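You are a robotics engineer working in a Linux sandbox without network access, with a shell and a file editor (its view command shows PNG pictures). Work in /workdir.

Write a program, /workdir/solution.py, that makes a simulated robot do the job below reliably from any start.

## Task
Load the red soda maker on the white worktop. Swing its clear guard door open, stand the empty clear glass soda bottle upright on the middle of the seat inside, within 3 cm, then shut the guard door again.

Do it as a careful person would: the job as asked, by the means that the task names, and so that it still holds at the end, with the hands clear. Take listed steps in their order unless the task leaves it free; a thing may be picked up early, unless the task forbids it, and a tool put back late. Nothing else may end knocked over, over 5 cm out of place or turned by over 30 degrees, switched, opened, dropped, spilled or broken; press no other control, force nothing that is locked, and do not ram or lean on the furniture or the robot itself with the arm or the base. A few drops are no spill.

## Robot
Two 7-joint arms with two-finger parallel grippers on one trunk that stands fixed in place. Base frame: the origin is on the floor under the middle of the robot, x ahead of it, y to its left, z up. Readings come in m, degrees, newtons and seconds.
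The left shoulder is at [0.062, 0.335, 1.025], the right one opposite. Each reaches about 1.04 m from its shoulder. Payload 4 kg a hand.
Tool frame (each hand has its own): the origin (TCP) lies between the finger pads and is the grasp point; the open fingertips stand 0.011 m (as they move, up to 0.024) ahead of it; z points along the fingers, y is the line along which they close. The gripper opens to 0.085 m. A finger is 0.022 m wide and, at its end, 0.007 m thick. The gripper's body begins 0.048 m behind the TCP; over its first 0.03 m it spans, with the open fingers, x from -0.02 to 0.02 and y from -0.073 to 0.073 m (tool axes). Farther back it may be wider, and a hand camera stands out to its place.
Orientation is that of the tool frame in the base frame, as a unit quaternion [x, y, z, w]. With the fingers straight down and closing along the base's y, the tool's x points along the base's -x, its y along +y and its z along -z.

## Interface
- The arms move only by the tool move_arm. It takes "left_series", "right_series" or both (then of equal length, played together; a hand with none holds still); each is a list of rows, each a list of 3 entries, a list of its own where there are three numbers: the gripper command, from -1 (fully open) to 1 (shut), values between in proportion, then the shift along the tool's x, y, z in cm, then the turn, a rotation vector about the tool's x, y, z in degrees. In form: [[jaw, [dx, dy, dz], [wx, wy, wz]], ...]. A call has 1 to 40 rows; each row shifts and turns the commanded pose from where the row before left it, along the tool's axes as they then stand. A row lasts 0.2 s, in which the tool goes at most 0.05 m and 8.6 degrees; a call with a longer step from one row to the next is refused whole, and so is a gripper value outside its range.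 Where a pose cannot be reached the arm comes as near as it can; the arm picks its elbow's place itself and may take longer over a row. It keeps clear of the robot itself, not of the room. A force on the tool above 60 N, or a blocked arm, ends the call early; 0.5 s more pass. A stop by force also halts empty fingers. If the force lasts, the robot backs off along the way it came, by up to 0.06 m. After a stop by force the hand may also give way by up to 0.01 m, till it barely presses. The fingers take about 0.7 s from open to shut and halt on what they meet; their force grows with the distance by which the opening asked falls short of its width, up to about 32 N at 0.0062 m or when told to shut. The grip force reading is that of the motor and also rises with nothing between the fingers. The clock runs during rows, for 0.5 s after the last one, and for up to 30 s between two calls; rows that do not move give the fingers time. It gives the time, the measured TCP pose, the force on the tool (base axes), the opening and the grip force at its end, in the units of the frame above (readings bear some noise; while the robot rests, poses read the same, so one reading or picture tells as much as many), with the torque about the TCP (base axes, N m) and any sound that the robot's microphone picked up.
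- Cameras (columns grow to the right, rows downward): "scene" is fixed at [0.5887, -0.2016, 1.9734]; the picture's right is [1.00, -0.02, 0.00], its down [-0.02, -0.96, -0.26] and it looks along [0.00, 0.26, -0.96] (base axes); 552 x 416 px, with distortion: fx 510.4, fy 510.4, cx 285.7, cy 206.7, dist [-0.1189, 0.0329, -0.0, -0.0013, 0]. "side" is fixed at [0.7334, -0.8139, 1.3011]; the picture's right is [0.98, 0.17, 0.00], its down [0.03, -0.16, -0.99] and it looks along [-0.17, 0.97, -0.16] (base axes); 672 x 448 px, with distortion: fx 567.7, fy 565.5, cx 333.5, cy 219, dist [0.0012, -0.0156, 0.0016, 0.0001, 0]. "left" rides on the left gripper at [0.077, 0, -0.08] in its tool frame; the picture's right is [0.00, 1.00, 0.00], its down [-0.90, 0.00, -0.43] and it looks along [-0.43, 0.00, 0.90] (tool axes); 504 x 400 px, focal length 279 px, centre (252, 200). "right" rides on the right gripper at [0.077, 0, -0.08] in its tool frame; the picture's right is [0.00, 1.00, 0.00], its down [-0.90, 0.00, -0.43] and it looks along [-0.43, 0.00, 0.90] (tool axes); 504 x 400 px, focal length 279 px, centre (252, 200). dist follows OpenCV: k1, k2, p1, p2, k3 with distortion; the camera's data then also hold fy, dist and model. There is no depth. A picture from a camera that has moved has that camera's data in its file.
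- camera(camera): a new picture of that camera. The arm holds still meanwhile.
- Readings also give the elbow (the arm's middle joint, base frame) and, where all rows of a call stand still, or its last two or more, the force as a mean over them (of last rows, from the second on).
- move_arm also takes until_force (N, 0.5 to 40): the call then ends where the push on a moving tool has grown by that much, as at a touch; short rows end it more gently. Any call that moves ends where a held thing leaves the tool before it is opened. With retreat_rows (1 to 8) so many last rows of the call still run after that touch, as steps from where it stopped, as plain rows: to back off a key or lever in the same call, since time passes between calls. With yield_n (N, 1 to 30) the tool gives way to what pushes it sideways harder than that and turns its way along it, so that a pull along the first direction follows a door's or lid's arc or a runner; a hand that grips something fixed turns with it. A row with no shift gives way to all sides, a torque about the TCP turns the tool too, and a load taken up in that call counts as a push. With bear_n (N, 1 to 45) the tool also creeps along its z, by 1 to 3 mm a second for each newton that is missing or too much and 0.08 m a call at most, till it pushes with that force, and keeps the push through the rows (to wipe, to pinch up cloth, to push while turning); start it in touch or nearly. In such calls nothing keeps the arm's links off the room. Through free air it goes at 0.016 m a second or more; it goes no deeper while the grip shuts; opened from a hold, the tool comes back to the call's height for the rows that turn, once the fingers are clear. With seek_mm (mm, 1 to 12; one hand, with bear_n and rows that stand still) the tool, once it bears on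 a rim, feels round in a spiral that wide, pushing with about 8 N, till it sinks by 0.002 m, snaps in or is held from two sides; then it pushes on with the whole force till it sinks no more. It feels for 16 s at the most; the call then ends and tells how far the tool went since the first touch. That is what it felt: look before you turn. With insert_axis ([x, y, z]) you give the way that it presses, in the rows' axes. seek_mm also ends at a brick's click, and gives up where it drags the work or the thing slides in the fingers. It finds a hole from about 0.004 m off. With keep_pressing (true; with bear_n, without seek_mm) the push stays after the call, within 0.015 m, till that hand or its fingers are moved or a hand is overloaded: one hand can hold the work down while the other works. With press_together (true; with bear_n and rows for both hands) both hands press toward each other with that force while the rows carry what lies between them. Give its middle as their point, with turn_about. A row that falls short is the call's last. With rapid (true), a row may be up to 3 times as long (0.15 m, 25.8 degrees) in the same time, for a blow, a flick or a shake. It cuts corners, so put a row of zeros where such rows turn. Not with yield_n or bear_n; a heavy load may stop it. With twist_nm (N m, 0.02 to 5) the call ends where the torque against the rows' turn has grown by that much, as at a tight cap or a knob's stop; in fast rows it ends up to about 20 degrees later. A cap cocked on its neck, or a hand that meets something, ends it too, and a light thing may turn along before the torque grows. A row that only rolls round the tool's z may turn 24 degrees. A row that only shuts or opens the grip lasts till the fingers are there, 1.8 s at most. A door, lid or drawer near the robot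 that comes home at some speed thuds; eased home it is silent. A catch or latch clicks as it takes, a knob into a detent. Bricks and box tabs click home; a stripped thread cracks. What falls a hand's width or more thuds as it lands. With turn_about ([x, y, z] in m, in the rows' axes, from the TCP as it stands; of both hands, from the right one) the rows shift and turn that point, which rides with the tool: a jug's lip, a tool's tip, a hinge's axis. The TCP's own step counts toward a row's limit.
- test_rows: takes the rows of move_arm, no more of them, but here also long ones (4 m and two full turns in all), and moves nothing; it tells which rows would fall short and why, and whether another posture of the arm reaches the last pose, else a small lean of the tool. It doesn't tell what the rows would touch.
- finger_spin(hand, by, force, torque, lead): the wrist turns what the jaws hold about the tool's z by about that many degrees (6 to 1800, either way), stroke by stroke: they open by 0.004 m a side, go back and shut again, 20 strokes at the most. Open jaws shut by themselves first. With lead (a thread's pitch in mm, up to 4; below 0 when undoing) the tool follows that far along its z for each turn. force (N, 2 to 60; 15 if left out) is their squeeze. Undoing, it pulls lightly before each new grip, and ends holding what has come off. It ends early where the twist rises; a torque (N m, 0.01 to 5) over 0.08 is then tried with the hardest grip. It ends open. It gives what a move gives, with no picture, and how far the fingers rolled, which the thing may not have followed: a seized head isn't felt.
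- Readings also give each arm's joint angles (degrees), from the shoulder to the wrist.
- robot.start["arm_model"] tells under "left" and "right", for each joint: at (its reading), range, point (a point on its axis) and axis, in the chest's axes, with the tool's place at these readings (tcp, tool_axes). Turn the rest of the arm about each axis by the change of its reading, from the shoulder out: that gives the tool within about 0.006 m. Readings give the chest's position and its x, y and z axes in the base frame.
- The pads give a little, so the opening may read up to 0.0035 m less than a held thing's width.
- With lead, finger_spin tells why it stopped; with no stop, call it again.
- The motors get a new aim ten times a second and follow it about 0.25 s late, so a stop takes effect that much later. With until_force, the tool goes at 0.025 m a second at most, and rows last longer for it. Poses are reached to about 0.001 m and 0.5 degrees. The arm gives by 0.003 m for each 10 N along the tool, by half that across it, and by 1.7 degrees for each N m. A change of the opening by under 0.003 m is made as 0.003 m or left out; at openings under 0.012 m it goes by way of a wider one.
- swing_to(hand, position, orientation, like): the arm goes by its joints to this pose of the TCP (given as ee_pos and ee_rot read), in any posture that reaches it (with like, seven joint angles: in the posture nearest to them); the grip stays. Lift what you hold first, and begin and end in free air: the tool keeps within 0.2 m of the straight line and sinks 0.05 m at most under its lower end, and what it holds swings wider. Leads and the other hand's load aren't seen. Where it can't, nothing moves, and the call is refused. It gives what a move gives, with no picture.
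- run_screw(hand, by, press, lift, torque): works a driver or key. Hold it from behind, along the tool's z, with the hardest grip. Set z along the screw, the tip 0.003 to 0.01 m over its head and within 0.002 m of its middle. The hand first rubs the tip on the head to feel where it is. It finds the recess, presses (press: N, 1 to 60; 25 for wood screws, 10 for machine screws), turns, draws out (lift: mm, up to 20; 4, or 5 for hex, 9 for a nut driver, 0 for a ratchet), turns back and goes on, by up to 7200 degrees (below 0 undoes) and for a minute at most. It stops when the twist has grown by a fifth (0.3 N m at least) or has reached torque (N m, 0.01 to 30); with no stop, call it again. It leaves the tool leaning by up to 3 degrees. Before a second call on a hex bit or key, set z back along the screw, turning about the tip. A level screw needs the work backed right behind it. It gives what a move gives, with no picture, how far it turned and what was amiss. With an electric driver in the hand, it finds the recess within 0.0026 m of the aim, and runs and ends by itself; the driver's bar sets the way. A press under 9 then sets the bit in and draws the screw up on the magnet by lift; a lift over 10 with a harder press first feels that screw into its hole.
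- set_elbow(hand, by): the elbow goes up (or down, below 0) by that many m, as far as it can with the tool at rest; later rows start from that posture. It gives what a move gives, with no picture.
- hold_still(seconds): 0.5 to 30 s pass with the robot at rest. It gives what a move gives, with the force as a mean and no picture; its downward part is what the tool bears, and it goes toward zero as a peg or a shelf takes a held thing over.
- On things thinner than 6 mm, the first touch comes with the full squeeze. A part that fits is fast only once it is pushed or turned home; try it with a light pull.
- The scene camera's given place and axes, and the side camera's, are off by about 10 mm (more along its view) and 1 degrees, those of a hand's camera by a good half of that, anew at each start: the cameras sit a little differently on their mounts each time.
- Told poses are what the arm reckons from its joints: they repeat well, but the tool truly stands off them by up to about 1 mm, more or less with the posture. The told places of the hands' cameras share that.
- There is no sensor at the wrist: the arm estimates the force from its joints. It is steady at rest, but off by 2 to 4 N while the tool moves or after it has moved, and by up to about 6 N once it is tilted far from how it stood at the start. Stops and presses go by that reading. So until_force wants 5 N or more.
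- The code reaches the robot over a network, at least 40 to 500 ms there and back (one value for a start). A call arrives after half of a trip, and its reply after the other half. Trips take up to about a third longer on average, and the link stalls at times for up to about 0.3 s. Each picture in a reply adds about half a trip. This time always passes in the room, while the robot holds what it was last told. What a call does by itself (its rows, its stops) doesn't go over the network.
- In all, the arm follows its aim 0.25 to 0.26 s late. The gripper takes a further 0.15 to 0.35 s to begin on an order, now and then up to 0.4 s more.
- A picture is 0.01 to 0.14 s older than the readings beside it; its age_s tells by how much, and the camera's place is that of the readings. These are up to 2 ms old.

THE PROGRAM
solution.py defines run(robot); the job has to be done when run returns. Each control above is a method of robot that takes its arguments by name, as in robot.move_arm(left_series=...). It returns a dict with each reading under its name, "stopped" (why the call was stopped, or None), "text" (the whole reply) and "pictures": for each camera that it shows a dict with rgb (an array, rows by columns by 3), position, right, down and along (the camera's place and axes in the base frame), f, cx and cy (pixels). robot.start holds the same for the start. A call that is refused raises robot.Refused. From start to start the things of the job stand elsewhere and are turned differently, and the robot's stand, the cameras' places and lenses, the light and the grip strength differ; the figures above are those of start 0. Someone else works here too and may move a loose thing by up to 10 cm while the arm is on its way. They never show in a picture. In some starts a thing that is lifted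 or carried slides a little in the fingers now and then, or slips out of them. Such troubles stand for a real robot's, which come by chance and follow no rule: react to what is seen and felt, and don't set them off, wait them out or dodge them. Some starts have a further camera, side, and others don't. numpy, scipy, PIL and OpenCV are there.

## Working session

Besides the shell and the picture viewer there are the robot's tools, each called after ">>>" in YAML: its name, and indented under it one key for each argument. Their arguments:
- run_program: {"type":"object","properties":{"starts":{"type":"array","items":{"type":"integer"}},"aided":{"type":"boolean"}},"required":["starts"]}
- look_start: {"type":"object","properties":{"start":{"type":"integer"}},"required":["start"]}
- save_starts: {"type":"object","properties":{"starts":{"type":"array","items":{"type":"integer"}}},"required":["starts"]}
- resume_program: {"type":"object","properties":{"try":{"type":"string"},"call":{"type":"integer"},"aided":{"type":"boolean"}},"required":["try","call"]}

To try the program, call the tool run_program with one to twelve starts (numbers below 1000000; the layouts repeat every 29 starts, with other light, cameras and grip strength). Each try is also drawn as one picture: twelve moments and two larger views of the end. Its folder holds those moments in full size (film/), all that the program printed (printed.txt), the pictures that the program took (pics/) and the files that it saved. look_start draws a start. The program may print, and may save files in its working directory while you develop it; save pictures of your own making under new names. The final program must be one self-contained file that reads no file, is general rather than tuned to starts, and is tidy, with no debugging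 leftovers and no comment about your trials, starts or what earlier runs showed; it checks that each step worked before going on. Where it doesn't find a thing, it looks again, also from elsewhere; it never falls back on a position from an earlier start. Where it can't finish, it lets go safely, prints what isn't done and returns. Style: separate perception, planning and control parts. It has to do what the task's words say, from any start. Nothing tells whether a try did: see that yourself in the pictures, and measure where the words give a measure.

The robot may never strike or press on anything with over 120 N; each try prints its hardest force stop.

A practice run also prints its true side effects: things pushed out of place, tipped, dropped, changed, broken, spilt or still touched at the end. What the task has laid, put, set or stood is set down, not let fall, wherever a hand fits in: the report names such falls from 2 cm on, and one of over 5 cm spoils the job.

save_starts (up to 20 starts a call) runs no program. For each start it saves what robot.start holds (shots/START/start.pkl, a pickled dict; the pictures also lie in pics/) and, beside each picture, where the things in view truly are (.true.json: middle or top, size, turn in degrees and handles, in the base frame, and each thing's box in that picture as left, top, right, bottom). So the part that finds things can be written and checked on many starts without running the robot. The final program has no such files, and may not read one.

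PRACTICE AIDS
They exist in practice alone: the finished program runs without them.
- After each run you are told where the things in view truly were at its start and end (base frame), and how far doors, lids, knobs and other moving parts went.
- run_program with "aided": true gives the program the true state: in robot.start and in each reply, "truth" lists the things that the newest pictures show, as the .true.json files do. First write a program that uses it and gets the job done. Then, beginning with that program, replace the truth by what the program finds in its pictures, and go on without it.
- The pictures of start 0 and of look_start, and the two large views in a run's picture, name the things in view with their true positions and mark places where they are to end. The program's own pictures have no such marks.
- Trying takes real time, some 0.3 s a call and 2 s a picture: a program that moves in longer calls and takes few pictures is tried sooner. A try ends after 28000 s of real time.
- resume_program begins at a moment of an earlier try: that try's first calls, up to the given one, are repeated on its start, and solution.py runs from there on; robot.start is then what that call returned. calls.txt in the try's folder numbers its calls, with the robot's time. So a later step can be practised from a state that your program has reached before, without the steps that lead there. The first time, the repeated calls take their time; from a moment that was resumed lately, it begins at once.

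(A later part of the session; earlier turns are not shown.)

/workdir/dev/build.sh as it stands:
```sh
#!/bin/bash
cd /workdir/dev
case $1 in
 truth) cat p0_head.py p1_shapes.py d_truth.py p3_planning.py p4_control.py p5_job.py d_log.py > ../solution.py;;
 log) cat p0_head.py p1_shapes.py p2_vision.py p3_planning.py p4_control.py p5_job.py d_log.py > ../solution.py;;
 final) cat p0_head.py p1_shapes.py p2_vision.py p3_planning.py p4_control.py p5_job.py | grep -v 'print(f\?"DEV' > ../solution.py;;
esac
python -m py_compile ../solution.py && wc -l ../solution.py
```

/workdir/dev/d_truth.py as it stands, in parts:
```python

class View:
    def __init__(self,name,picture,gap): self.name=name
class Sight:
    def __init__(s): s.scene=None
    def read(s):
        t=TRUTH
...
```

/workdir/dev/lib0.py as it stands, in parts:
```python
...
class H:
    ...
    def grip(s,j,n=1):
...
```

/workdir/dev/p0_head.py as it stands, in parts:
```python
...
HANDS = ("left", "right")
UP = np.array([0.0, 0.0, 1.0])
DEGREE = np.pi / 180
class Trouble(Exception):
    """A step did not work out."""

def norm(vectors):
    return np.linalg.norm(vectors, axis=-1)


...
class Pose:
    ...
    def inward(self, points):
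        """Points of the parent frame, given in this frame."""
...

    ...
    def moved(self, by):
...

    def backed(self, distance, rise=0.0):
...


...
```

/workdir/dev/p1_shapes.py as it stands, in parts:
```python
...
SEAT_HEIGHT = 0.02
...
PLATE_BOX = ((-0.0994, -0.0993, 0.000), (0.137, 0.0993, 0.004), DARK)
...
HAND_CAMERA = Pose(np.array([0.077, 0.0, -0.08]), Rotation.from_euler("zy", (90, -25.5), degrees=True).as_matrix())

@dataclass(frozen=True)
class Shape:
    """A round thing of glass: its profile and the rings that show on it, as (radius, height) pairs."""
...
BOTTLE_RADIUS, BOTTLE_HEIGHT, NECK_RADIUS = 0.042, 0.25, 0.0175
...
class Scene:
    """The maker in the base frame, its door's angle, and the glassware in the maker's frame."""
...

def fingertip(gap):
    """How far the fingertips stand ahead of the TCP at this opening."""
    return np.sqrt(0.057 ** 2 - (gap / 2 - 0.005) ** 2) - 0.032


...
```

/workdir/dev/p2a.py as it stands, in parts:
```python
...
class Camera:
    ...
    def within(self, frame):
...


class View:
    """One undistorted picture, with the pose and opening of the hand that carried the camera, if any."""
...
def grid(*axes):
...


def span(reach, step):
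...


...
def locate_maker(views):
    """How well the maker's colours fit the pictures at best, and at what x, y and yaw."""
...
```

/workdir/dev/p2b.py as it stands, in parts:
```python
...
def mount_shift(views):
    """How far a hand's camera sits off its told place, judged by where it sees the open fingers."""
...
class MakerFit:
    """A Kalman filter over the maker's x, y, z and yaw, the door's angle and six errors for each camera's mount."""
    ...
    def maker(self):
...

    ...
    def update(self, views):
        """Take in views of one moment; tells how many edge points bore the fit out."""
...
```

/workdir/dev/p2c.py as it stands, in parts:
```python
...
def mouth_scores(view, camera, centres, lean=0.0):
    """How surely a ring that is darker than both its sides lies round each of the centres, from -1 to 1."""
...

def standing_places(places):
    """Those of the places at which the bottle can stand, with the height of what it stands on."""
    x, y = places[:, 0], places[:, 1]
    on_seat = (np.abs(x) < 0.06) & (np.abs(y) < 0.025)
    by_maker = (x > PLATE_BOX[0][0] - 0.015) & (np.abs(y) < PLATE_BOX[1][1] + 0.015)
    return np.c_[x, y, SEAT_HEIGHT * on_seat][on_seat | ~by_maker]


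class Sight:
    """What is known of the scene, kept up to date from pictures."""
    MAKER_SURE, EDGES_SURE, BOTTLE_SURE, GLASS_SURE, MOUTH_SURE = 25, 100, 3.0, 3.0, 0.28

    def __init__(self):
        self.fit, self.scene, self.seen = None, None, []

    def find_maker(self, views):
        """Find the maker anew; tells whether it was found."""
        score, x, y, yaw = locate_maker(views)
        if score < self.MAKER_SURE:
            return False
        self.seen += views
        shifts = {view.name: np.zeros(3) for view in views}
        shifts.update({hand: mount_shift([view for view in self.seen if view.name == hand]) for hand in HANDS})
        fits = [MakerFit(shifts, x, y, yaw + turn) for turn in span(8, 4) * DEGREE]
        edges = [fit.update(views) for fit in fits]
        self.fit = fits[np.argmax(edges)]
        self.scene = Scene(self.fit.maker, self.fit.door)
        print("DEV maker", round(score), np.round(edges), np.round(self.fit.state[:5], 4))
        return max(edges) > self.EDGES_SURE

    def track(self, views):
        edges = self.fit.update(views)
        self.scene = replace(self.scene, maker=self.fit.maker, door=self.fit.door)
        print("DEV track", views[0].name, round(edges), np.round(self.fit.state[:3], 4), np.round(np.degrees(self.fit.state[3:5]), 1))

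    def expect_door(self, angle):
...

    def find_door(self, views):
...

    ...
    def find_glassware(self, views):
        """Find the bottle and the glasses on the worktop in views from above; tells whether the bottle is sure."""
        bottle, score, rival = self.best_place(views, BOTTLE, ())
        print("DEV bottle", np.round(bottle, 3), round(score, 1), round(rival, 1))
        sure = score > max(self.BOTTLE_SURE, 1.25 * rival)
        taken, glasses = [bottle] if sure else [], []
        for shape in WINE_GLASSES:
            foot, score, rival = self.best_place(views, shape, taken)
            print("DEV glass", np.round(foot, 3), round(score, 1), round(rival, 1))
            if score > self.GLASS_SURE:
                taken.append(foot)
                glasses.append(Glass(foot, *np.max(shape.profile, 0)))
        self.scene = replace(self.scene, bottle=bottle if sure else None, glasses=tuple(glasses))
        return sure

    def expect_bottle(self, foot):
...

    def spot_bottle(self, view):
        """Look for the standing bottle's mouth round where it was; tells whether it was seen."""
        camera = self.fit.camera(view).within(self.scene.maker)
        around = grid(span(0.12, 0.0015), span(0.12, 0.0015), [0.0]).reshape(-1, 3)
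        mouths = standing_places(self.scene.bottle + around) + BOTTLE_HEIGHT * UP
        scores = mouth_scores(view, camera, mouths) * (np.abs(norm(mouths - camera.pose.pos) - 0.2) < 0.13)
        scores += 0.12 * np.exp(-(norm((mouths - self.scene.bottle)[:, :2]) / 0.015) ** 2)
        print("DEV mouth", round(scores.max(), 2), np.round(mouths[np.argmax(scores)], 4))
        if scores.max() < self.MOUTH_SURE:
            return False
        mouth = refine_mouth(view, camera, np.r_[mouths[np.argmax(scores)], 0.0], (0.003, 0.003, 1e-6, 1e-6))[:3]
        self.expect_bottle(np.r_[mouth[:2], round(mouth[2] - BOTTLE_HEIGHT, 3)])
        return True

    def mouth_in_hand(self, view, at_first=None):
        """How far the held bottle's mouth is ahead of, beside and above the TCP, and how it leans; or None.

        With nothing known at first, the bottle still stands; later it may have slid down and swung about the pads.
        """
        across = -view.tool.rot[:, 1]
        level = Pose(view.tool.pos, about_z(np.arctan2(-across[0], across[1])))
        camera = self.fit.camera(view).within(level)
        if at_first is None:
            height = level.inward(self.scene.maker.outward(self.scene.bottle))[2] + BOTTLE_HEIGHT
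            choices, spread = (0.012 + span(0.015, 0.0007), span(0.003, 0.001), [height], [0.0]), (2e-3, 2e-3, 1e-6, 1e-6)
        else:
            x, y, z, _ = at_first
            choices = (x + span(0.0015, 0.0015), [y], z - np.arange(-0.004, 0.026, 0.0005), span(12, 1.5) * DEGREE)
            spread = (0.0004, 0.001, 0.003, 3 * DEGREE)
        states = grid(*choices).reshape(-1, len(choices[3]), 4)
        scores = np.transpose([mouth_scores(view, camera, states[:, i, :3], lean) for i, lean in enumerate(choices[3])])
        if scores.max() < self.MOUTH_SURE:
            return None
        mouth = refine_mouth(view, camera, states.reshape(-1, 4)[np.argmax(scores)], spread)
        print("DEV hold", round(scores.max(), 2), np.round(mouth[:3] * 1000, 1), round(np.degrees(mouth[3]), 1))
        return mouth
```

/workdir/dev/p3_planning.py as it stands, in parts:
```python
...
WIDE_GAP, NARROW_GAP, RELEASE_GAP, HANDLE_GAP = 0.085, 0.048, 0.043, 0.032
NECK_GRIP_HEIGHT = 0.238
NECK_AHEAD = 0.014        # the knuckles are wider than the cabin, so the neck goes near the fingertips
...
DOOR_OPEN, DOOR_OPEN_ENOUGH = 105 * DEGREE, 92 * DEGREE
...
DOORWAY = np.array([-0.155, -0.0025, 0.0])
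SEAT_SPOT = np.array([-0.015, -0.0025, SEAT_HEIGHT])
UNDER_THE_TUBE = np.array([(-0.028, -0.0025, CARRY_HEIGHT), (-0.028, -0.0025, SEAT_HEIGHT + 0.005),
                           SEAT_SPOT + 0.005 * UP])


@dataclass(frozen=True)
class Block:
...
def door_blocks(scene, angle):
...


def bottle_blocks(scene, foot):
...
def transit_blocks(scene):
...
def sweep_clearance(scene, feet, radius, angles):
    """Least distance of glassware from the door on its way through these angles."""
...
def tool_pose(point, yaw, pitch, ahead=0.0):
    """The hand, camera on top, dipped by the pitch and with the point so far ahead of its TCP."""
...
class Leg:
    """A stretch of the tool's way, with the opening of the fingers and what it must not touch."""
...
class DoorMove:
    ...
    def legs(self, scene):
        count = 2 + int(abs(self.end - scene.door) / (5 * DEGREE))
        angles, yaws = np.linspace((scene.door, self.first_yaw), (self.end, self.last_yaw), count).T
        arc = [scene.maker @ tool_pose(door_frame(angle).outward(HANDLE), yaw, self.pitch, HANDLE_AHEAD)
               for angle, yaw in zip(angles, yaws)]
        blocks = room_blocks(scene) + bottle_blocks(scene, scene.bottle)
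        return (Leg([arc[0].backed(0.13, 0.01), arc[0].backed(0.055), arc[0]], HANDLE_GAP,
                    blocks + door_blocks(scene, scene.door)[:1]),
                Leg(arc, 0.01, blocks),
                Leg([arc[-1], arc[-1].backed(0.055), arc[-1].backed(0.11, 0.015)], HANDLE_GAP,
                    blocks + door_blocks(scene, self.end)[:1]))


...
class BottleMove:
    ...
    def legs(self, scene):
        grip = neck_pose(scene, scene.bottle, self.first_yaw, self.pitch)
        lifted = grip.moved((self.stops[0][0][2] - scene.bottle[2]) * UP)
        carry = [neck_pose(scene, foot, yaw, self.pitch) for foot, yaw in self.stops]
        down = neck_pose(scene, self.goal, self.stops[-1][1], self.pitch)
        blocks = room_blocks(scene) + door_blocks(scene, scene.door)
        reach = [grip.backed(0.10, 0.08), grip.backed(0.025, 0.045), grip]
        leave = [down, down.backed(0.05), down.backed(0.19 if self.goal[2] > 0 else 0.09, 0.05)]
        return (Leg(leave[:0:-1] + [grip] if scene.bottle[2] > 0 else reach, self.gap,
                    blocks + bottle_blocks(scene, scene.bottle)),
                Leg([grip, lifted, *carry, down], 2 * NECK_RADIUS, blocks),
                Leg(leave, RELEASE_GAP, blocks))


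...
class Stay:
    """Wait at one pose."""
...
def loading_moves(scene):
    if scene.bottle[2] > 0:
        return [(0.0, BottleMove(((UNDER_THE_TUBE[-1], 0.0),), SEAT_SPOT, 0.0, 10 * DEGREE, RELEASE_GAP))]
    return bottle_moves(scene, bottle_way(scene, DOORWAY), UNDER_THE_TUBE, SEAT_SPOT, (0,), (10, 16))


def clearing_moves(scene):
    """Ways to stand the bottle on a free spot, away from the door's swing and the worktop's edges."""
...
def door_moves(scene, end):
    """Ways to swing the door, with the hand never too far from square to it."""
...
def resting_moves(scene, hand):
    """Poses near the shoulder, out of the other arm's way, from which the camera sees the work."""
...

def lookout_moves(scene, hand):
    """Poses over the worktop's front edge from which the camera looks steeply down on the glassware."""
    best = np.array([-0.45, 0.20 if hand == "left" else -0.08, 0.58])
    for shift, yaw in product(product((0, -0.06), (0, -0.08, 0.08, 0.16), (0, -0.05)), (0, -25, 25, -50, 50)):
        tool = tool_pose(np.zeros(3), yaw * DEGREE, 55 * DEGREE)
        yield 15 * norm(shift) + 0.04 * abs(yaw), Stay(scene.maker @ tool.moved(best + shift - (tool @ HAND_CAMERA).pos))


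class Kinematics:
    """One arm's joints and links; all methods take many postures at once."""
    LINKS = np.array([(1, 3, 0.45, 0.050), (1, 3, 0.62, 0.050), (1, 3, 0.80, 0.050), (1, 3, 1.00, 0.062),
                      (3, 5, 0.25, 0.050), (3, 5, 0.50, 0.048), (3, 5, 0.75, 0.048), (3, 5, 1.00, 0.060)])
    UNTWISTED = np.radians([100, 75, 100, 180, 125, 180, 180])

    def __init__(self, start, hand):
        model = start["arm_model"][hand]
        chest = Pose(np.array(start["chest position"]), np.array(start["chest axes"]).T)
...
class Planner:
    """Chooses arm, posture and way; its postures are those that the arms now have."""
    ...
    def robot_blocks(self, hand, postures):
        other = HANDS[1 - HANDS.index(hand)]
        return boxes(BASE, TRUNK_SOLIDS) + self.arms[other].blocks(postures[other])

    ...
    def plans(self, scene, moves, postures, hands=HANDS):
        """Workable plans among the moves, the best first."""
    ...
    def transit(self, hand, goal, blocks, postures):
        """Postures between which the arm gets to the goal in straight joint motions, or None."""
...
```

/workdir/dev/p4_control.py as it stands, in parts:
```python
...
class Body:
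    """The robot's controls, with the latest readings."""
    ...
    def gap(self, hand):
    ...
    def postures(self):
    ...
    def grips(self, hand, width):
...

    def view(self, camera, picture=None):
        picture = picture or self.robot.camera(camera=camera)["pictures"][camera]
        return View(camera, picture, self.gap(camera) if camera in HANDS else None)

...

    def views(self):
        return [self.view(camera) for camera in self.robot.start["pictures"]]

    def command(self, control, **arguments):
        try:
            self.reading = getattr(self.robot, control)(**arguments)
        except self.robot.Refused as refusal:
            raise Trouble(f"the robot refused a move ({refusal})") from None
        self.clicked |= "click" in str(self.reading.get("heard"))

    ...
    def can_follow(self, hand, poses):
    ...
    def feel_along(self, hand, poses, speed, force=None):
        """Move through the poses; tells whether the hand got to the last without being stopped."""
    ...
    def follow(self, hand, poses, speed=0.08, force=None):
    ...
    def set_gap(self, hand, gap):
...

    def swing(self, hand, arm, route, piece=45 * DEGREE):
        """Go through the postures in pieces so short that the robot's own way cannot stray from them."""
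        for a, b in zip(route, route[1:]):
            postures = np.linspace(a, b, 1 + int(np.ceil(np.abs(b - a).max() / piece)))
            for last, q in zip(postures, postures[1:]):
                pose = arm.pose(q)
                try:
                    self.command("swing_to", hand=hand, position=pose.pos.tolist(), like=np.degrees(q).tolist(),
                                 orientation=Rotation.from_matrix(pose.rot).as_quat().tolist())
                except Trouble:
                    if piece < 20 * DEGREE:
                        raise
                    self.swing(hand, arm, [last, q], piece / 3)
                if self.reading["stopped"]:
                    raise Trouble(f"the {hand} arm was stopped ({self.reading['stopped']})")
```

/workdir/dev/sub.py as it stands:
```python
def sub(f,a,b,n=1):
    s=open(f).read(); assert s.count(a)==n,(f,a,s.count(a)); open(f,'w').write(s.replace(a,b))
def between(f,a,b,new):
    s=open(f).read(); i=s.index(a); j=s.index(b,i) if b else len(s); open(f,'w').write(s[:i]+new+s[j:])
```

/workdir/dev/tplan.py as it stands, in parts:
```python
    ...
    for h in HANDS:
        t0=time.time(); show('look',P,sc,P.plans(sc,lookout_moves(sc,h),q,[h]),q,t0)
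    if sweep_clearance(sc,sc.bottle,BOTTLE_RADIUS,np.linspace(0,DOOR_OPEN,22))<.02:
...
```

```bash
cd /workdir/dev; python - <<'EOF'
from sub import *
sub('p2c.py','choices = (x + span(0.0015, 0.0015), [y], z','choices = ([x], y + span(0.001, 0.001), z')
sub('p2c.py','spread = (0.0004, 0.001, 0.003, 3 * DEGREE)','spread = (1e-6, 0.001, 0.003, 3 * DEGREE)')
EOF
python t20.py | sed 's/,x-\?0//g'
```

```text
start0 [[12.6 -0.6  9. ] 0.0] (0.78)0/-0,t2/0 (0.78)0/0,t0/1 (0.66)0/0,t1/1 (0.64)0/0,t1/0 (0.62)0/-0,t0/1 (0.64)1/0,t0/0
start28 [[11.3 -0.3  9.6] 0.0] (0.43)12/11,t7/6 (0.53)13/10,t5/5 none none none none
start35 [[12.3 -0.1 10. ] 0.0] (0.62)1/1,t2/1 (0.63)1/1,t2/0 (0.62)1/1,t2/0 (0.61)1/0,t2/1 (0.58)1/0,t2/0 (0.6)1/0,t2/0
start41 [[12.6  0.   9. ] 0.0] none none none none none none
start46 [[12.6 -0.4  8.6] -0.0] (0.59)3/2,t1/0 (0.6)3/2,t-1/0
start46 [[14.6  0.5  8.6] -0.0] (0.38)11/11,t2/5 (0.49)11/12,t2/3 none none none
start46 none none none none [[ 5.  -0.1  4.1] -0.0] (0.55)1/0,t-4/2 (0.53)1/0,t-4/2
start51 [[14.2 -0.1  8.8] 0.0] (0.64)0/-0,t1/1 (0.66)0/0,t2/0
start51 [[13.3 -0.2  9.8] 0.0] (0.8)0/0,t1/0 (0.82)0/-0,t2/1 (0.73)0/-0,t0/1 (0.72)0/0,t0/0 (0.71)0/-0,t1/0 (0.7)0/0,t0/0
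start3 [[13.6 -0.6  8.9] 0.0] (0.87)1/-1,t-1/1 (0.85)-0/0,t2/0
start3 [[13.6 -0.2  8.3] 0.0] (0.63)1/0,t-2/0 (0.65)1/-0,t-2/0 (0.62)1/0,t-1/0 (0.63)1/-1,t-2/0 (0.61)1/0,t-2/0 (0.61)1/0,t-2/0
start34 [[15.7 -0.3  8.9] -0.0] (0.69)0/-1,t-0/1 (0.7)0/0,t0/0 (0.72)0/1,t-1/1 (0.68)0/-1,t-0/1 (0.71)0/1,t0/1 (0.72)0/0,t-0/1
start38 [[12.7  0.2  9.2] 0.0] (0.73)-0/1,t3/0 (0.75)-0/0,t3/0 (0.78)-1/-1,t3/0 (0.76)-0/-1,t2/0 (0.76)-1/-0,t3/0 (0.76)-1/0,t3/0
start45 [[12.6  0.6  9. ] 0.0] (0.67)-0/0,t1/0 (0.8)9/8,t-2/0 (0.54)9/7,t-2/1 (0.48)8/8,t1/0 (0.52)9/8,t-1/0 (0.46)7/7,t0/0
start48 [[12.5 -0.   8.8] 0.0] (0.72)0/-1,t1/0 (0.72)0/-1,t1/0 (0.69)0/-0,t2/0 (0.7)0/-0,t0/0 (0.68)0/-0,t0/0 (0.68)0/0,t1/0
start54 [[14.5  0.   9.3] -0.0] (0.78)0/1,t2/1 (0.8)0/0,t1/0 (0.8)0/-0,t1/0 (0.79)0/-1,t1/0 (0.79)1/0,t-1/0 (0.8)1/-1,t-1/0
```

```bash
cd /workdir/dev; cp p5_job.py old_p5.py; cat > p5_job.py <<'EOF'


# ------------------------------------------------------------------ the job

class Job:
    """Looks, does the next step that is still to be done, and looks again."""
    ROUNDS = 20
    HANDLE_WIDTH, NECK_WIDTH = 0.010, 2 * NECK_RADIUS
    DOOR_SHUT = 3.5 * DEGREE
    SEATED_WITHIN = 0.024
    MOST_SLIDE, MOST_LEAN = 0.011, 6 * DEGREE

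    def __init__(self, robot):
        self.body, self.sight, self.planner = Body(robot), Sight(), Planner(robot.start)
        self.rests = {}
        self.door_latched = True

    @property
    def scene(self):
        return self.sight.scene

    def run(self):
        for _ in range(self.ROUNDS):
            try:
                self.survey()
                step = self.next_step()
                if step is None:
                    return
                step()
            except Trouble as trouble:
                print(f"Looking again: {trouble}.")
        print(f"Not done: {' and '.join(self.still_to_do())}.")

    def next_step(self):
        if self.bottle_seated():
            return None if self.door_shut() else self.shut_door
        if self.scene.door > DOOR_OPEN_ENOUGH:
            return self.load_bottle
        return self.clear_bottle if self.bottle_in_swing(DOOR_OPEN, 0.02) else self.open_door

    def still_to_do(self):
        if self.scene is None:
            return ["the soda maker was not found"]
        checks = ((self.bottle_seated(), "the bottle is not on the seat"), (self.door_shut(), "the door is not shut"))
        return [text for done, text in checks if not done] or ["the end was not checked"]

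    def door_shut(self):
        return self.door_latched and self.scene.door < self.DOOR_SHUT

    def bottle_seated(self):
        return self.scene.bottle is not None and norm(self.scene.bottle - SEAT_HEIGHT * UP) < self.SEATED_WITHIN

    def bottle_in_swing(self, end, margin):
        angles = np.linspace(self.scene.door, end, 22)
        return sweep_clearance(self.scene, self.scene.bottle, BOTTLE_RADIUS, angles) < margin

    # Looking

    def survey(self):
        if self.scene is None:
            self.find_maker()
        first = len(self.rests) < len(HANDS)
        self.park()
        views = self.body.views()
        if first:
            self.sight.find_maker(views)
        self.sight.find_door(views)
        if not on_seat(self.scene.bottle):
            self.look_over_worktop()

    def find_maker(self):
        if not self.sight.find_maker(self.body.views()):
            for hand in HANDS:
                self.body.follow(hand, [glance_pose(self.body.pose(hand))], 0.025, 10)
            raise Trouble("the soda maker is not in sight")

    def look_over_worktop(self):
        """Look down from one lookout after another till the bottle is found; else it may stand in the cabin."""
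        views = []
        for spot in LOOKOUTS:
            try:
                hand, _ = self.begin(lookout_moves(self.scene, spot))
            except NoWay:
                continue
            views.append(self.look(hand))
            if len(views) > 1 and self.sight.find_glassware(views):
                return
        if self.scene.bottle is None:
            if self.scene.door < DOOR_OPEN_ENOUGH:
                raise Trouble("the bottle is not in sight")
            self.sight.expect_bottle(SEAT_FRONT)

    def look(self, hand):
        view = self.body.view(hand)
        self.sight.track([view])
        return view

    # Getting about

    def travel(self, hand, posture):
        route = self.planner.transit(hand, posture, transit_blocks(self.scene), self.body.postures())
        if route is None:
            raise NoWay(f"the {hand} arm has no free way")
        self.body.swing(hand, self.planner.arms[hand], route)

    def begin(self, moves, hands=HANDS):
        """Bring an arm to the start of the best move that it can follow to the end."""
        for plan in self.planner.plans(self.scene, moves, {**self.body.postures(), **self.rests}, hands)[:8]:
            print("DEV plan", plan.hand, type(plan.move).__name__, np.round(np.degrees(plan.posture)), round(plan.cost, 2), [round(np.degrees(v)) for k, v in plan.move.__dict__.items() if "yaw" in k or k == "pitch"])
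            self.send_to_rest(other_hand(plan.hand))
            try:
                self.travel(plan.hand, plan.posture)
            except NoWay:
                continue
            if self.body.can_follow(plan.hand, [pose for leg in plan.move.legs(self.scene) for pose in leg.poses]):
                return plan.hand, plan.move
        raise NoWay("no arm finds a way")

    def park(self):
        """Have both arms wait out of the way, with their cameras on the work."""
        for hand in HANDS:
            self.send_to_rest(hand)
            if hand not in self.rests:
                here = self.body.pose(hand)
                lift = self.scene.maker.pos[2] + BOTTLE_HEIGHT + 0.08 - here.pos[2]
                if lift > 0.01:
                    self.body.follow(hand, [here.moved(lift * UP)])
                self.begin(resting_moves(self.scene, hand), [hand])
                self.rests[hand] = self.body.postures()[hand]

    def send_to_rest(self, hand):
        rest = self.rests.get(hand)
        if rest is not None and norm(self.planner.arms[hand].pose(rest).pos - self.body.pose(hand).pos) > 0.01:
            self.travel(hand, rest)

    def approach(self, hand, move, check):
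        """Go up to the thing in two stretches, checking before and after each; go back if anything is amiss."""
        passed = []
        try:
            self.body.set_gap(hand, move.legs(self.scene)[0].gap)
            for stop, speed, force in ((1, 0.08, None), (2, 0.025, 10)):
                check(self.look(hand))
                passed.insert(0, self.body.pose(hand))
                self.body.follow(hand, [move.legs(self.scene)[0].poses[stop]], speed, force)
            check(self.look(hand))
        except Trouble:
            self.body.follow(hand, passed, 0.05)
            self.body.set_gap(hand, WIDE_GAP)
            raise

    # The door

    def open_door(self):
        for end in np.linspace(DOOR_OPEN, DOOR_OPEN_ENOUGH, 5)[:-1]:
            angles = np.linspace(self.scene.door, end, 22)
            if all(sweep_clearance(self.scene, glass.foot, glass.radius, angles) > 0 for glass in self.scene.glasses):
                return self.swing_door(end)
        raise Trouble("a glass stands in the door's way")

    def shut_door(self):
        self.swing_door(0.0)

    def swing_door(self, end):
        def check_swing(view):
            if end > 0 and self.sight.spot_bottle(view, surely=True) and self.bottle_in_swing(end, 0.01):
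                raise Trouble("the bottle stands in the door's way")

        hand, move = self.begin(door_moves(self.scene, end))
        self.approach(hand, move, check_swing)
        try:
            self.body.grip(hand, self.HANDLE_WIDTH, "the handle")
            self.lead_handle(hand, move.legs(self.scene)[1].poses, end)
        finally:
            self.body.set_gap(hand, HANDLE_GAP)
            self.body.follow(hand, off_handle(self.body.pose(hand))[1:], 0.06)
            self.body.set_gap(hand, WIDE_GAP)

    def lead_handle(self, hand, arc, end):
        """Take the handle along its arc, gently at both ends; a door that shuts with no click is pressed home."""
        self.door_latched = self.body.clicked = False
        for poses, speed in ((arc[:3], 0.03), (arc[3:-2], 0.06), (arc[-2:], 0.02)):
            self.body.follow(hand, poses, speed)
        if not self.body.grips(hand, self.HANDLE_WIDTH):
            raise Trouble("the handle slipped from the fingers")
        if end == 0 and not self.body.clicked:
            self.body.feel_along(hand, [arc[-1].moved(0.015 * self.scene.maker.rot[:, 0])], 0.008, 40)
        self.door_latched = end == 0
        self.sight.expect_door(end)

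    # The bottle

    def clear_bottle(self):
        self.move_bottle(*self.begin(clearing_moves(self.scene)))

    def load_bottle(self):
        try:
            start = self.begin(loading_moves(self.scene))
        except NoWay:
            if on_seat(self.scene.bottle):
                raise
            start = self.begin(clearing_moves(self.scene))
        self.move_bottle(*start)

    def move_bottle(self, hand, move):
        planned = self.scene.bottle

        def check_bottle(view):
            too_far_to_see = on_seat(planned) and self.scene.maker.inward(view.tool.pos)[0] < DOORWAY[0]
            if not too_far_to_see and not self.sight.spot_bottle(view):
                self.sight.expect_bottle(None)
                raise Trouble("the bottle is not where it was")
            if norm(self.scene.bottle - planned) > 0.015:
                raise Trouble("the bottle stands elsewhere")

        self.approach(hand, move, check_bottle)
        try:
            self.body.grip(hand, self.NECK_WIDTH, "the bottle's neck")
            self.carry(hand, move)
        finally:
            self.set_down(hand)
            self.leave_bottle(hand)

    def carry(self, hand, move):
        """Take the bottle from stop to stop, and see at each how it hangs; the hand rises by what it has slid."""
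        at_first, slide = self.sight.mouth_in_hand(self.body.view(hand)), 0.0
        if at_first is None:
            raise Trouble("the bottle does not stand right between the fingers")
        for stop in range(1, len(move.stops) + 2):
            last, pose = (pose.moved(slide * UP) for pose in move.legs(self.scene)[1].poses[stop - 1:stop + 1])
            inside = on_seat(foot_under(self.scene, pose))
            self.body.follow(hand, [last, pose], *((0.025, 10) if inside else (0.06,)))
            mouth = self.sight.mouth_in_hand(self.look(hand), at_first)
            if mouth is None or not self.body.grips(hand, self.NECK_WIDTH):
                raise Trouble("the bottle has slipped")
            slide = at_first[2] - mouth[2]
            if abs(mouth[3]) > self.MOST_LEAN or (slide > self.MOST_SLIDE and not inside):
                raise Trouble("the bottle has slid in the fingers")

    def set_down(self, hand):
        """Lower the bottle till it stands, though not on the seat's edge, and let go."""
        foot = foot_under(self.scene, self.body.pose(hand))
        if self.body.grips(hand, self.NECK_WIDTH):
            if over_seat_edge(foot):
                back = (DOORWAY[0] - foot[0]) * self.scene.maker.rot[:, 0]
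                self.body.feel_along(hand, [self.body.pose(hand).moved(back)], 0.025)
                foot = foot_under(self.scene, self.body.pose(hand))
            drop = foot[2] - SEAT_HEIGHT * on_seat(foot) + 0.003
            self.body.feel_along(hand, [self.body.pose(hand).moved(-drop * UP)], 0.012, 10)
        self.body.set_gap(hand, RELEASE_GAP)
        self.sight.expect_bottle(np.r_[foot[:2], SEAT_HEIGHT * on_seat(foot)])

    def leave_bottle(self, hand):
        """Draw the open hand back, and on the way see where the bottle has come to stand."""
        here = self.body.pose(hand)
        _, clear, away = off_neck(self.scene, here)
        self.body.follow(hand, [clear], 0.04)
        if not self.sight.spot_bottle(self.look(hand)):
            self.sight.expect_bottle(None)
        self.body.follow(hand, [away])
        self.body.set_gap(hand, WIDE_GAP)


def run(robot):
    Job(robot).run()
EOF
python - <<'EOF'
from sub import *
sub('p0_head.py','''def norm(vectors):''','''class NoWay(Trouble):
    """An arm cannot get where it should."""


def other_hand(hand):
    return HANDS[1 - HANDS.index(hand)]


def norm(vectors):''')
sub('p1_shapes.py','''def fingertip(gap):''','''def on_seat(foot):
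    """Whether the bottle, with its foot here, is well inside the cabin."""
    return foot is not None and -0.045 < foot[0] < 0.06 and abs(foot[1]) < 0.03


def over_seat_edge(foot):
    return foot[0] > PLATE_BOX[0][0] - BOTTLE_RADIUS and abs(foot[1]) < 0.03 and not on_seat(foot)


def fingertip(gap):''')
f='p3_planning.py'
sub(f,'''                           SEAT_SPOT + 0.005 * UP])
''','''                           SEAT_SPOT + 0.005 * UP])
SEAT_FRONT = np.array([-0.028, -0.0025, SEAT_HEIGHT])
LOOKOUTS = (0.22, -0.10, 0.06, -0.20, 0.30)
''')
sub(f,'''@dataclass(frozen=True)
class DoorMove:''','''def off_handle(pose):
    return [pose, pose.backed(0.055), pose.backed(0.11, 0.015)]


@dataclass(frozen=True)
class DoorMove:''')
sub(f,'''                Leg([arc[-1], arc[-1].backed(0.055), arc[-1].backed(0.11, 0.015)], HANDLE_GAP,
                    blocks + door_blocks(scene, self.end)[:1]))''','''                Leg(off_handle(arc[-1]), HANDLE_GAP, blocks + door_blocks(scene, self.end)[:1]))''')
sub(f,'''@dataclass(frozen=True)
class BottleMove:''','''def foot_under(scene, pose):
    """Where the foot is of a bottle that hangs in the hand at this pose as it was taken."""
    return scene.maker.inward(pose.backed(-NECK_AHEAD).pos) - NECK_GRIP_HEIGHT * UP


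def off_neck(scene, pose):
    foot = foot_under(scene, pose)
    return [pose, pose.backed(0.05), pose.backed(0.19 if on_seat(foot) or over_seat_edge(foot) else 0.09, 0.05)]


@dataclass(frozen=True)
class BottleMove:''')
sub(f,'''        leave = [down, down.backed(0.05), down.backed(0.19 if self.goal[2] > 0 else 0.09, 0.05)]
        return (Leg(leave[:0:-1] + [grip] if scene.bottle[2] > 0 else reach, self.gap,
                    blocks + bottle_blocks(scene, scene.bottle)),
                Leg([grip, lifted, *carry, down], 2 * NECK_RADIUS, blocks),
                Leg(leave, RELEASE_GAP, blocks))''','''        return (Leg(off_neck(scene, grip)[::-1] if on_seat(scene.bottle) else reach, self.gap,
                    blocks + bottle_blocks(scene, scene.bottle)),
                Leg([grip, lifted, *carry, down], 2 * NECK_RADIUS, blocks),
                Leg(off_neck(scene, down), RELEASE_GAP, blocks))''')
sub(f,'    if scene.bottle[2] > 0:\n','    if on_seat(scene.bottle):\n')
between(f,'def lookout_moves','class Kinematics','''def lookout_moves(scene, spot):
    """Poses over this spot along the worktop's front edge, from which the camera looks steeply down."""
    for shift, yaw in product(product((0, -0.06), (0, -0.06, 0.06), (0, -0.05)), (0, -25, 25, -50, 50)):
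        tool = tool_pose(np.zeros(3), yaw * DEGREE, 46 * DEGREE)
        eye = np.add((-0.45, spot, 0.58), shift)
        yield 15 * norm(shift) + 0.04 * abs(yaw), Stay(scene.maker @ tool.moved(eye - (tool @ HAND_CAMERA).pos))


def glance_pose(pose):
    """A pose near this one, a little higher, from which the camera sees farther ahead."""
    raised = Pose(pose.pos + 0.03 * UP, Rotation.from_rotvec((0, -15 * DEGREE, 0)).as_matrix() @ pose.rot)
    return raised if raised.rot[2, 2] < -0.4 else pose


''')
sub(f,'''        other = HANDS[1 - HANDS.index(hand)]
''','''        other = other_hand(hand)
''')
f='p4_control.py'
between(f,'    def view(self, camera','    def views(self):','''    def view(self, camera):
        picture = self.robot.camera(camera=camera)["pictures"][camera]
        return View(camera, picture, self.gap(camera) if camera in HANDS else None)

''')
sub(f,'''            raise Trouble(f"the robot refused a move ({refusal})") from None''','''            raise NoWay(f"the robot refused a move ({refusal})") from None''')
sub(f,'                except Trouble:\n                    if piece','                except NoWay:\n                    if piece')
sub(f,'''    def swing(self, hand, arm''','''    def grip(self, hand, width, thing):
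        self.set_gap(hand, 0.0)
        if not self.grips(hand, width):
            raise Trouble(f"the fingers missed {thing}")

    def swing(self, hand, arm''')
f='p2c.py'
between(f,'    def find_maker(self, views):','    def track(self','''    def find_maker(self, views):
        """Find the maker anew; tells whether it was found."""
        self.seen += views
        score, x, y, yaw = locate_maker(views)
        shifts = {view.name: np.zeros(3) for view in views}
        shifts.update({hand: mount_shift([view for view in self.seen if view.name == hand]) for hand in HANDS})
        fits = [MakerFit(shifts, x, y, yaw + turn) for turn in span(8, 4) * DEGREE]
        edges = [fit.update(views) for fit in fits]
        print("DEV maker", round(score), np.round(edges), np.round(fits[np.argmax(edges)].state[:5], 4), [np.round(1000 * shifts[h]) for h in HANDS])
        if score < self.MAKER_SURE or max(edges) < self.EDGES_SURE:
            return False
        self.fit = fits[np.argmax(edges)]
        self.scene = Scene(self.fit.maker, self.fit.door)
        return True

''')
sub(f,'''        self.scene = replace(self.scene, bottle=bottle if sure else None, glasses=tuple(glasses))''','''        self.scene = replace(self.scene, bottle=bottle if sure else self.scene.bottle, glasses=tuple(glasses))''')
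sub(f,'''        taken, glasses = [bottle] if sure else [], []''','''        taken, glasses = [bottle], []''')
between(f,'    def spot_bottle(self, view):','        mouth = refine_mouth','''    def spot_bottle(self, view, surely=False):
        """Look for the standing bottle's mouth round where it was; tells whether it was seen."""
        camera = self.fit.camera(view).within(self.scene.maker)
        around = grid(span(0.12, 0.0015), span(0.12, 0.0015), [0.0]).reshape(-1, 3)
        mouths = standing_places(self.scene.bottle + around) + BOTTLE_HEIGHT * UP
        scores = mouth_scores(view, camera, mouths) * (np.abs(norm(mouths - camera.pose.pos) - 0.2) < 0.13)
        scores += 0.12 * np.exp(-(norm((mouths - self.scene.bottle)[:, :2]) / 0.015) ** 2)
        print("DEV mouth", round(scores.max(), 2), np.round(mouths[np.argmax(scores)], 4))
        if scores.max() < self.MOUTH_SURE * (1.6 if surely else 1):
            return False
''')
between(f,'def standing_places','class Sight','''def standing_places(places):
    """Those of the places at which the bottle can stand, with the height of what it stands on."""
    x, y = places[:, 0], places[:, 1]
    seat = (x > -0.06) & (x < 0.03) & (np.abs(y) < 0.025)
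    by_maker = (x > PLATE_BOX[0][0] - 0.015) & (np.abs(y) < PLATE_BOX[1][1] + 0.015)
    return np.c_[x, y, SEAT_HEIGHT * seat][seat | ~by_maker]


''')
s=open('build.sh').read().replace('p2_vision.py','p2a.py p2b.py p2c.py'); open('build.sh','w').write(s)
sub('p1_shapes.py','-0.045 < foot[0] < 0.06','-0.06 < foot[0] < 0.06')
EOF
grep -n "on_seat" p5_job.py p3_planning.py | head -30; sed -i 's/lookout_moves(sc,h),q,\[h\])/lookout_moves(sc,LOOKOUTS[HANDS.index(h)]),q)/' tplan.py; export OMP_NUM_THREADS=1; python tplan.py 0 6 16 | cut -c1-150
```

```text
p5_job.py:68:        if not on_seat(self.scene.bottle):
p5_job.py:199:            if on_seat(self.scene.bottle):
p5_job.py:208:            too_far_to_see = on_seat(planned) and self.scene.maker.inward(view.tool.pos)[0] < DOORWAY[0]
p5_job.py:230:            inside = on_seat(foot_under(self.scene, pose))
p5_job.py:247:            drop = foot[2] - SEAT_HEIGHT * on_seat(foot) + 0.003
p5_job.py:250:        self.sight.expect_bottle(np.r_[foot[:2], SEAT_HEIGHT * on_seat(foot)])
p3_planning.py:146:    return [pose, pose.backed(0.05), pose.backed(0.19 if on_seat(foot) or over_seat_edge(foot) else 0.09, 0.05)]
p3_planning.py:165:        return (Leg(off_neck(scene, grip)[::-1] if on_seat(scene.bottle) else reach, self.gap,
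p3_planning.py:215:    if on_seat(scene.bottle):
0 [-0.285 -0.111  0.   ]
   rest  0.7 l [  3 -26  43  90 -51  89  71] L2.1 [-0.585  0.36   0.49 ] 0s
   rest  0.7 r [  4 -26  43  90 -50  89  70] L2.1 [-0.585 -0.36   0.49 ] 0s
   look  0.7 l [ 11  -7 -14  66  16  80 -23] L2.3 [-0.45   0.22   0.469] 0s
   look  1.1 r [ 25   5 -30  56  37  90 -44] L2.9 [-0.45  -0.1    0.469] 0s
   open  3.9 l [21 21 -8 65  2 39  2] L2.2v 105 -30 -35 35 3s
   load  5.0 r [ 20  -1 -34 118 -82 -53  63] L3.0 [-0.17  -0.01   0.036]  0 10 0.085 1s
   shut  3.5 l [ 11   4  17  87 -45  51  57] L1.1v 0 -35 0 35 2s
6 [-0.38   0.086  0.   ]
   rest  1.8 l [-12 -12 -46  85  61  91 -77] L2.1 [-0.427 -0.028  0.49 ] 0s
   rest  2.2 r [ 80 -49  55  71 -15  92  50] L3.8 [-0.986 -0.488  0.49 ] 0s
   look  1.0 l [  0 -32   7  77  29  96 -24] L1.5 [-0.45   0.22   0.469] 0s
   look  1.6 l [ 13  -9 -13  68  28  88 -39] L1.2 [-0.45  -0.1    0.469] 0s
   open  3.7 l [ 11   1   5  90  49  58 -66] L1.2 105 0 -35 35 2s
   load  8.3 l [   2  -16  -48  116   58  100 -109] L0.8 [-0.21   0.01   0.036]  15 16 0.085 6s
   shut  4.1 l [ 17 -39  49 101   7  54  27] L2.8 0 -35 0 35 2s
16 [-0.23  -0.137  0.   ]
   rest  1.0 l [ 12 -26  48  89 -49  90  71] L4.5v [-0.585  0.41   0.49 ] 1s
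   rest  0.8 r [  2 -28  39  92 -47  84  66] L2.1 [-0.585 -0.31   0.49 ] 0s
   look  0.8 l [ 11  -3 -26  63  24  83 -32] L2.6v [-0.45   0.22   0.469] 1s
   look  0.9 r [ 12  -1 -30  61  27  85 -36] L2.6 [-0.45  -0.1    0.469] 0s
   open  4.1 l [29 25 -5 60  6 41 -5] L2.4v 105 -30 -35 35 3s
   load  4.7 r [ 15  -3 -18 120 -68 -35  56] L2.4 [-0.17  -0.01   0.036]  0 10 0.085 0s
   shut  3.5 l [ 12   4   8  87 -38  45  48] L1.4v 0 -35 -10 35 2s
```

```bash
cd /workdir/dev; ./build.sh log; python -m pyflakes ../solution.py 2>/dev/null | head
```

```text
1523 ../solution.py
```

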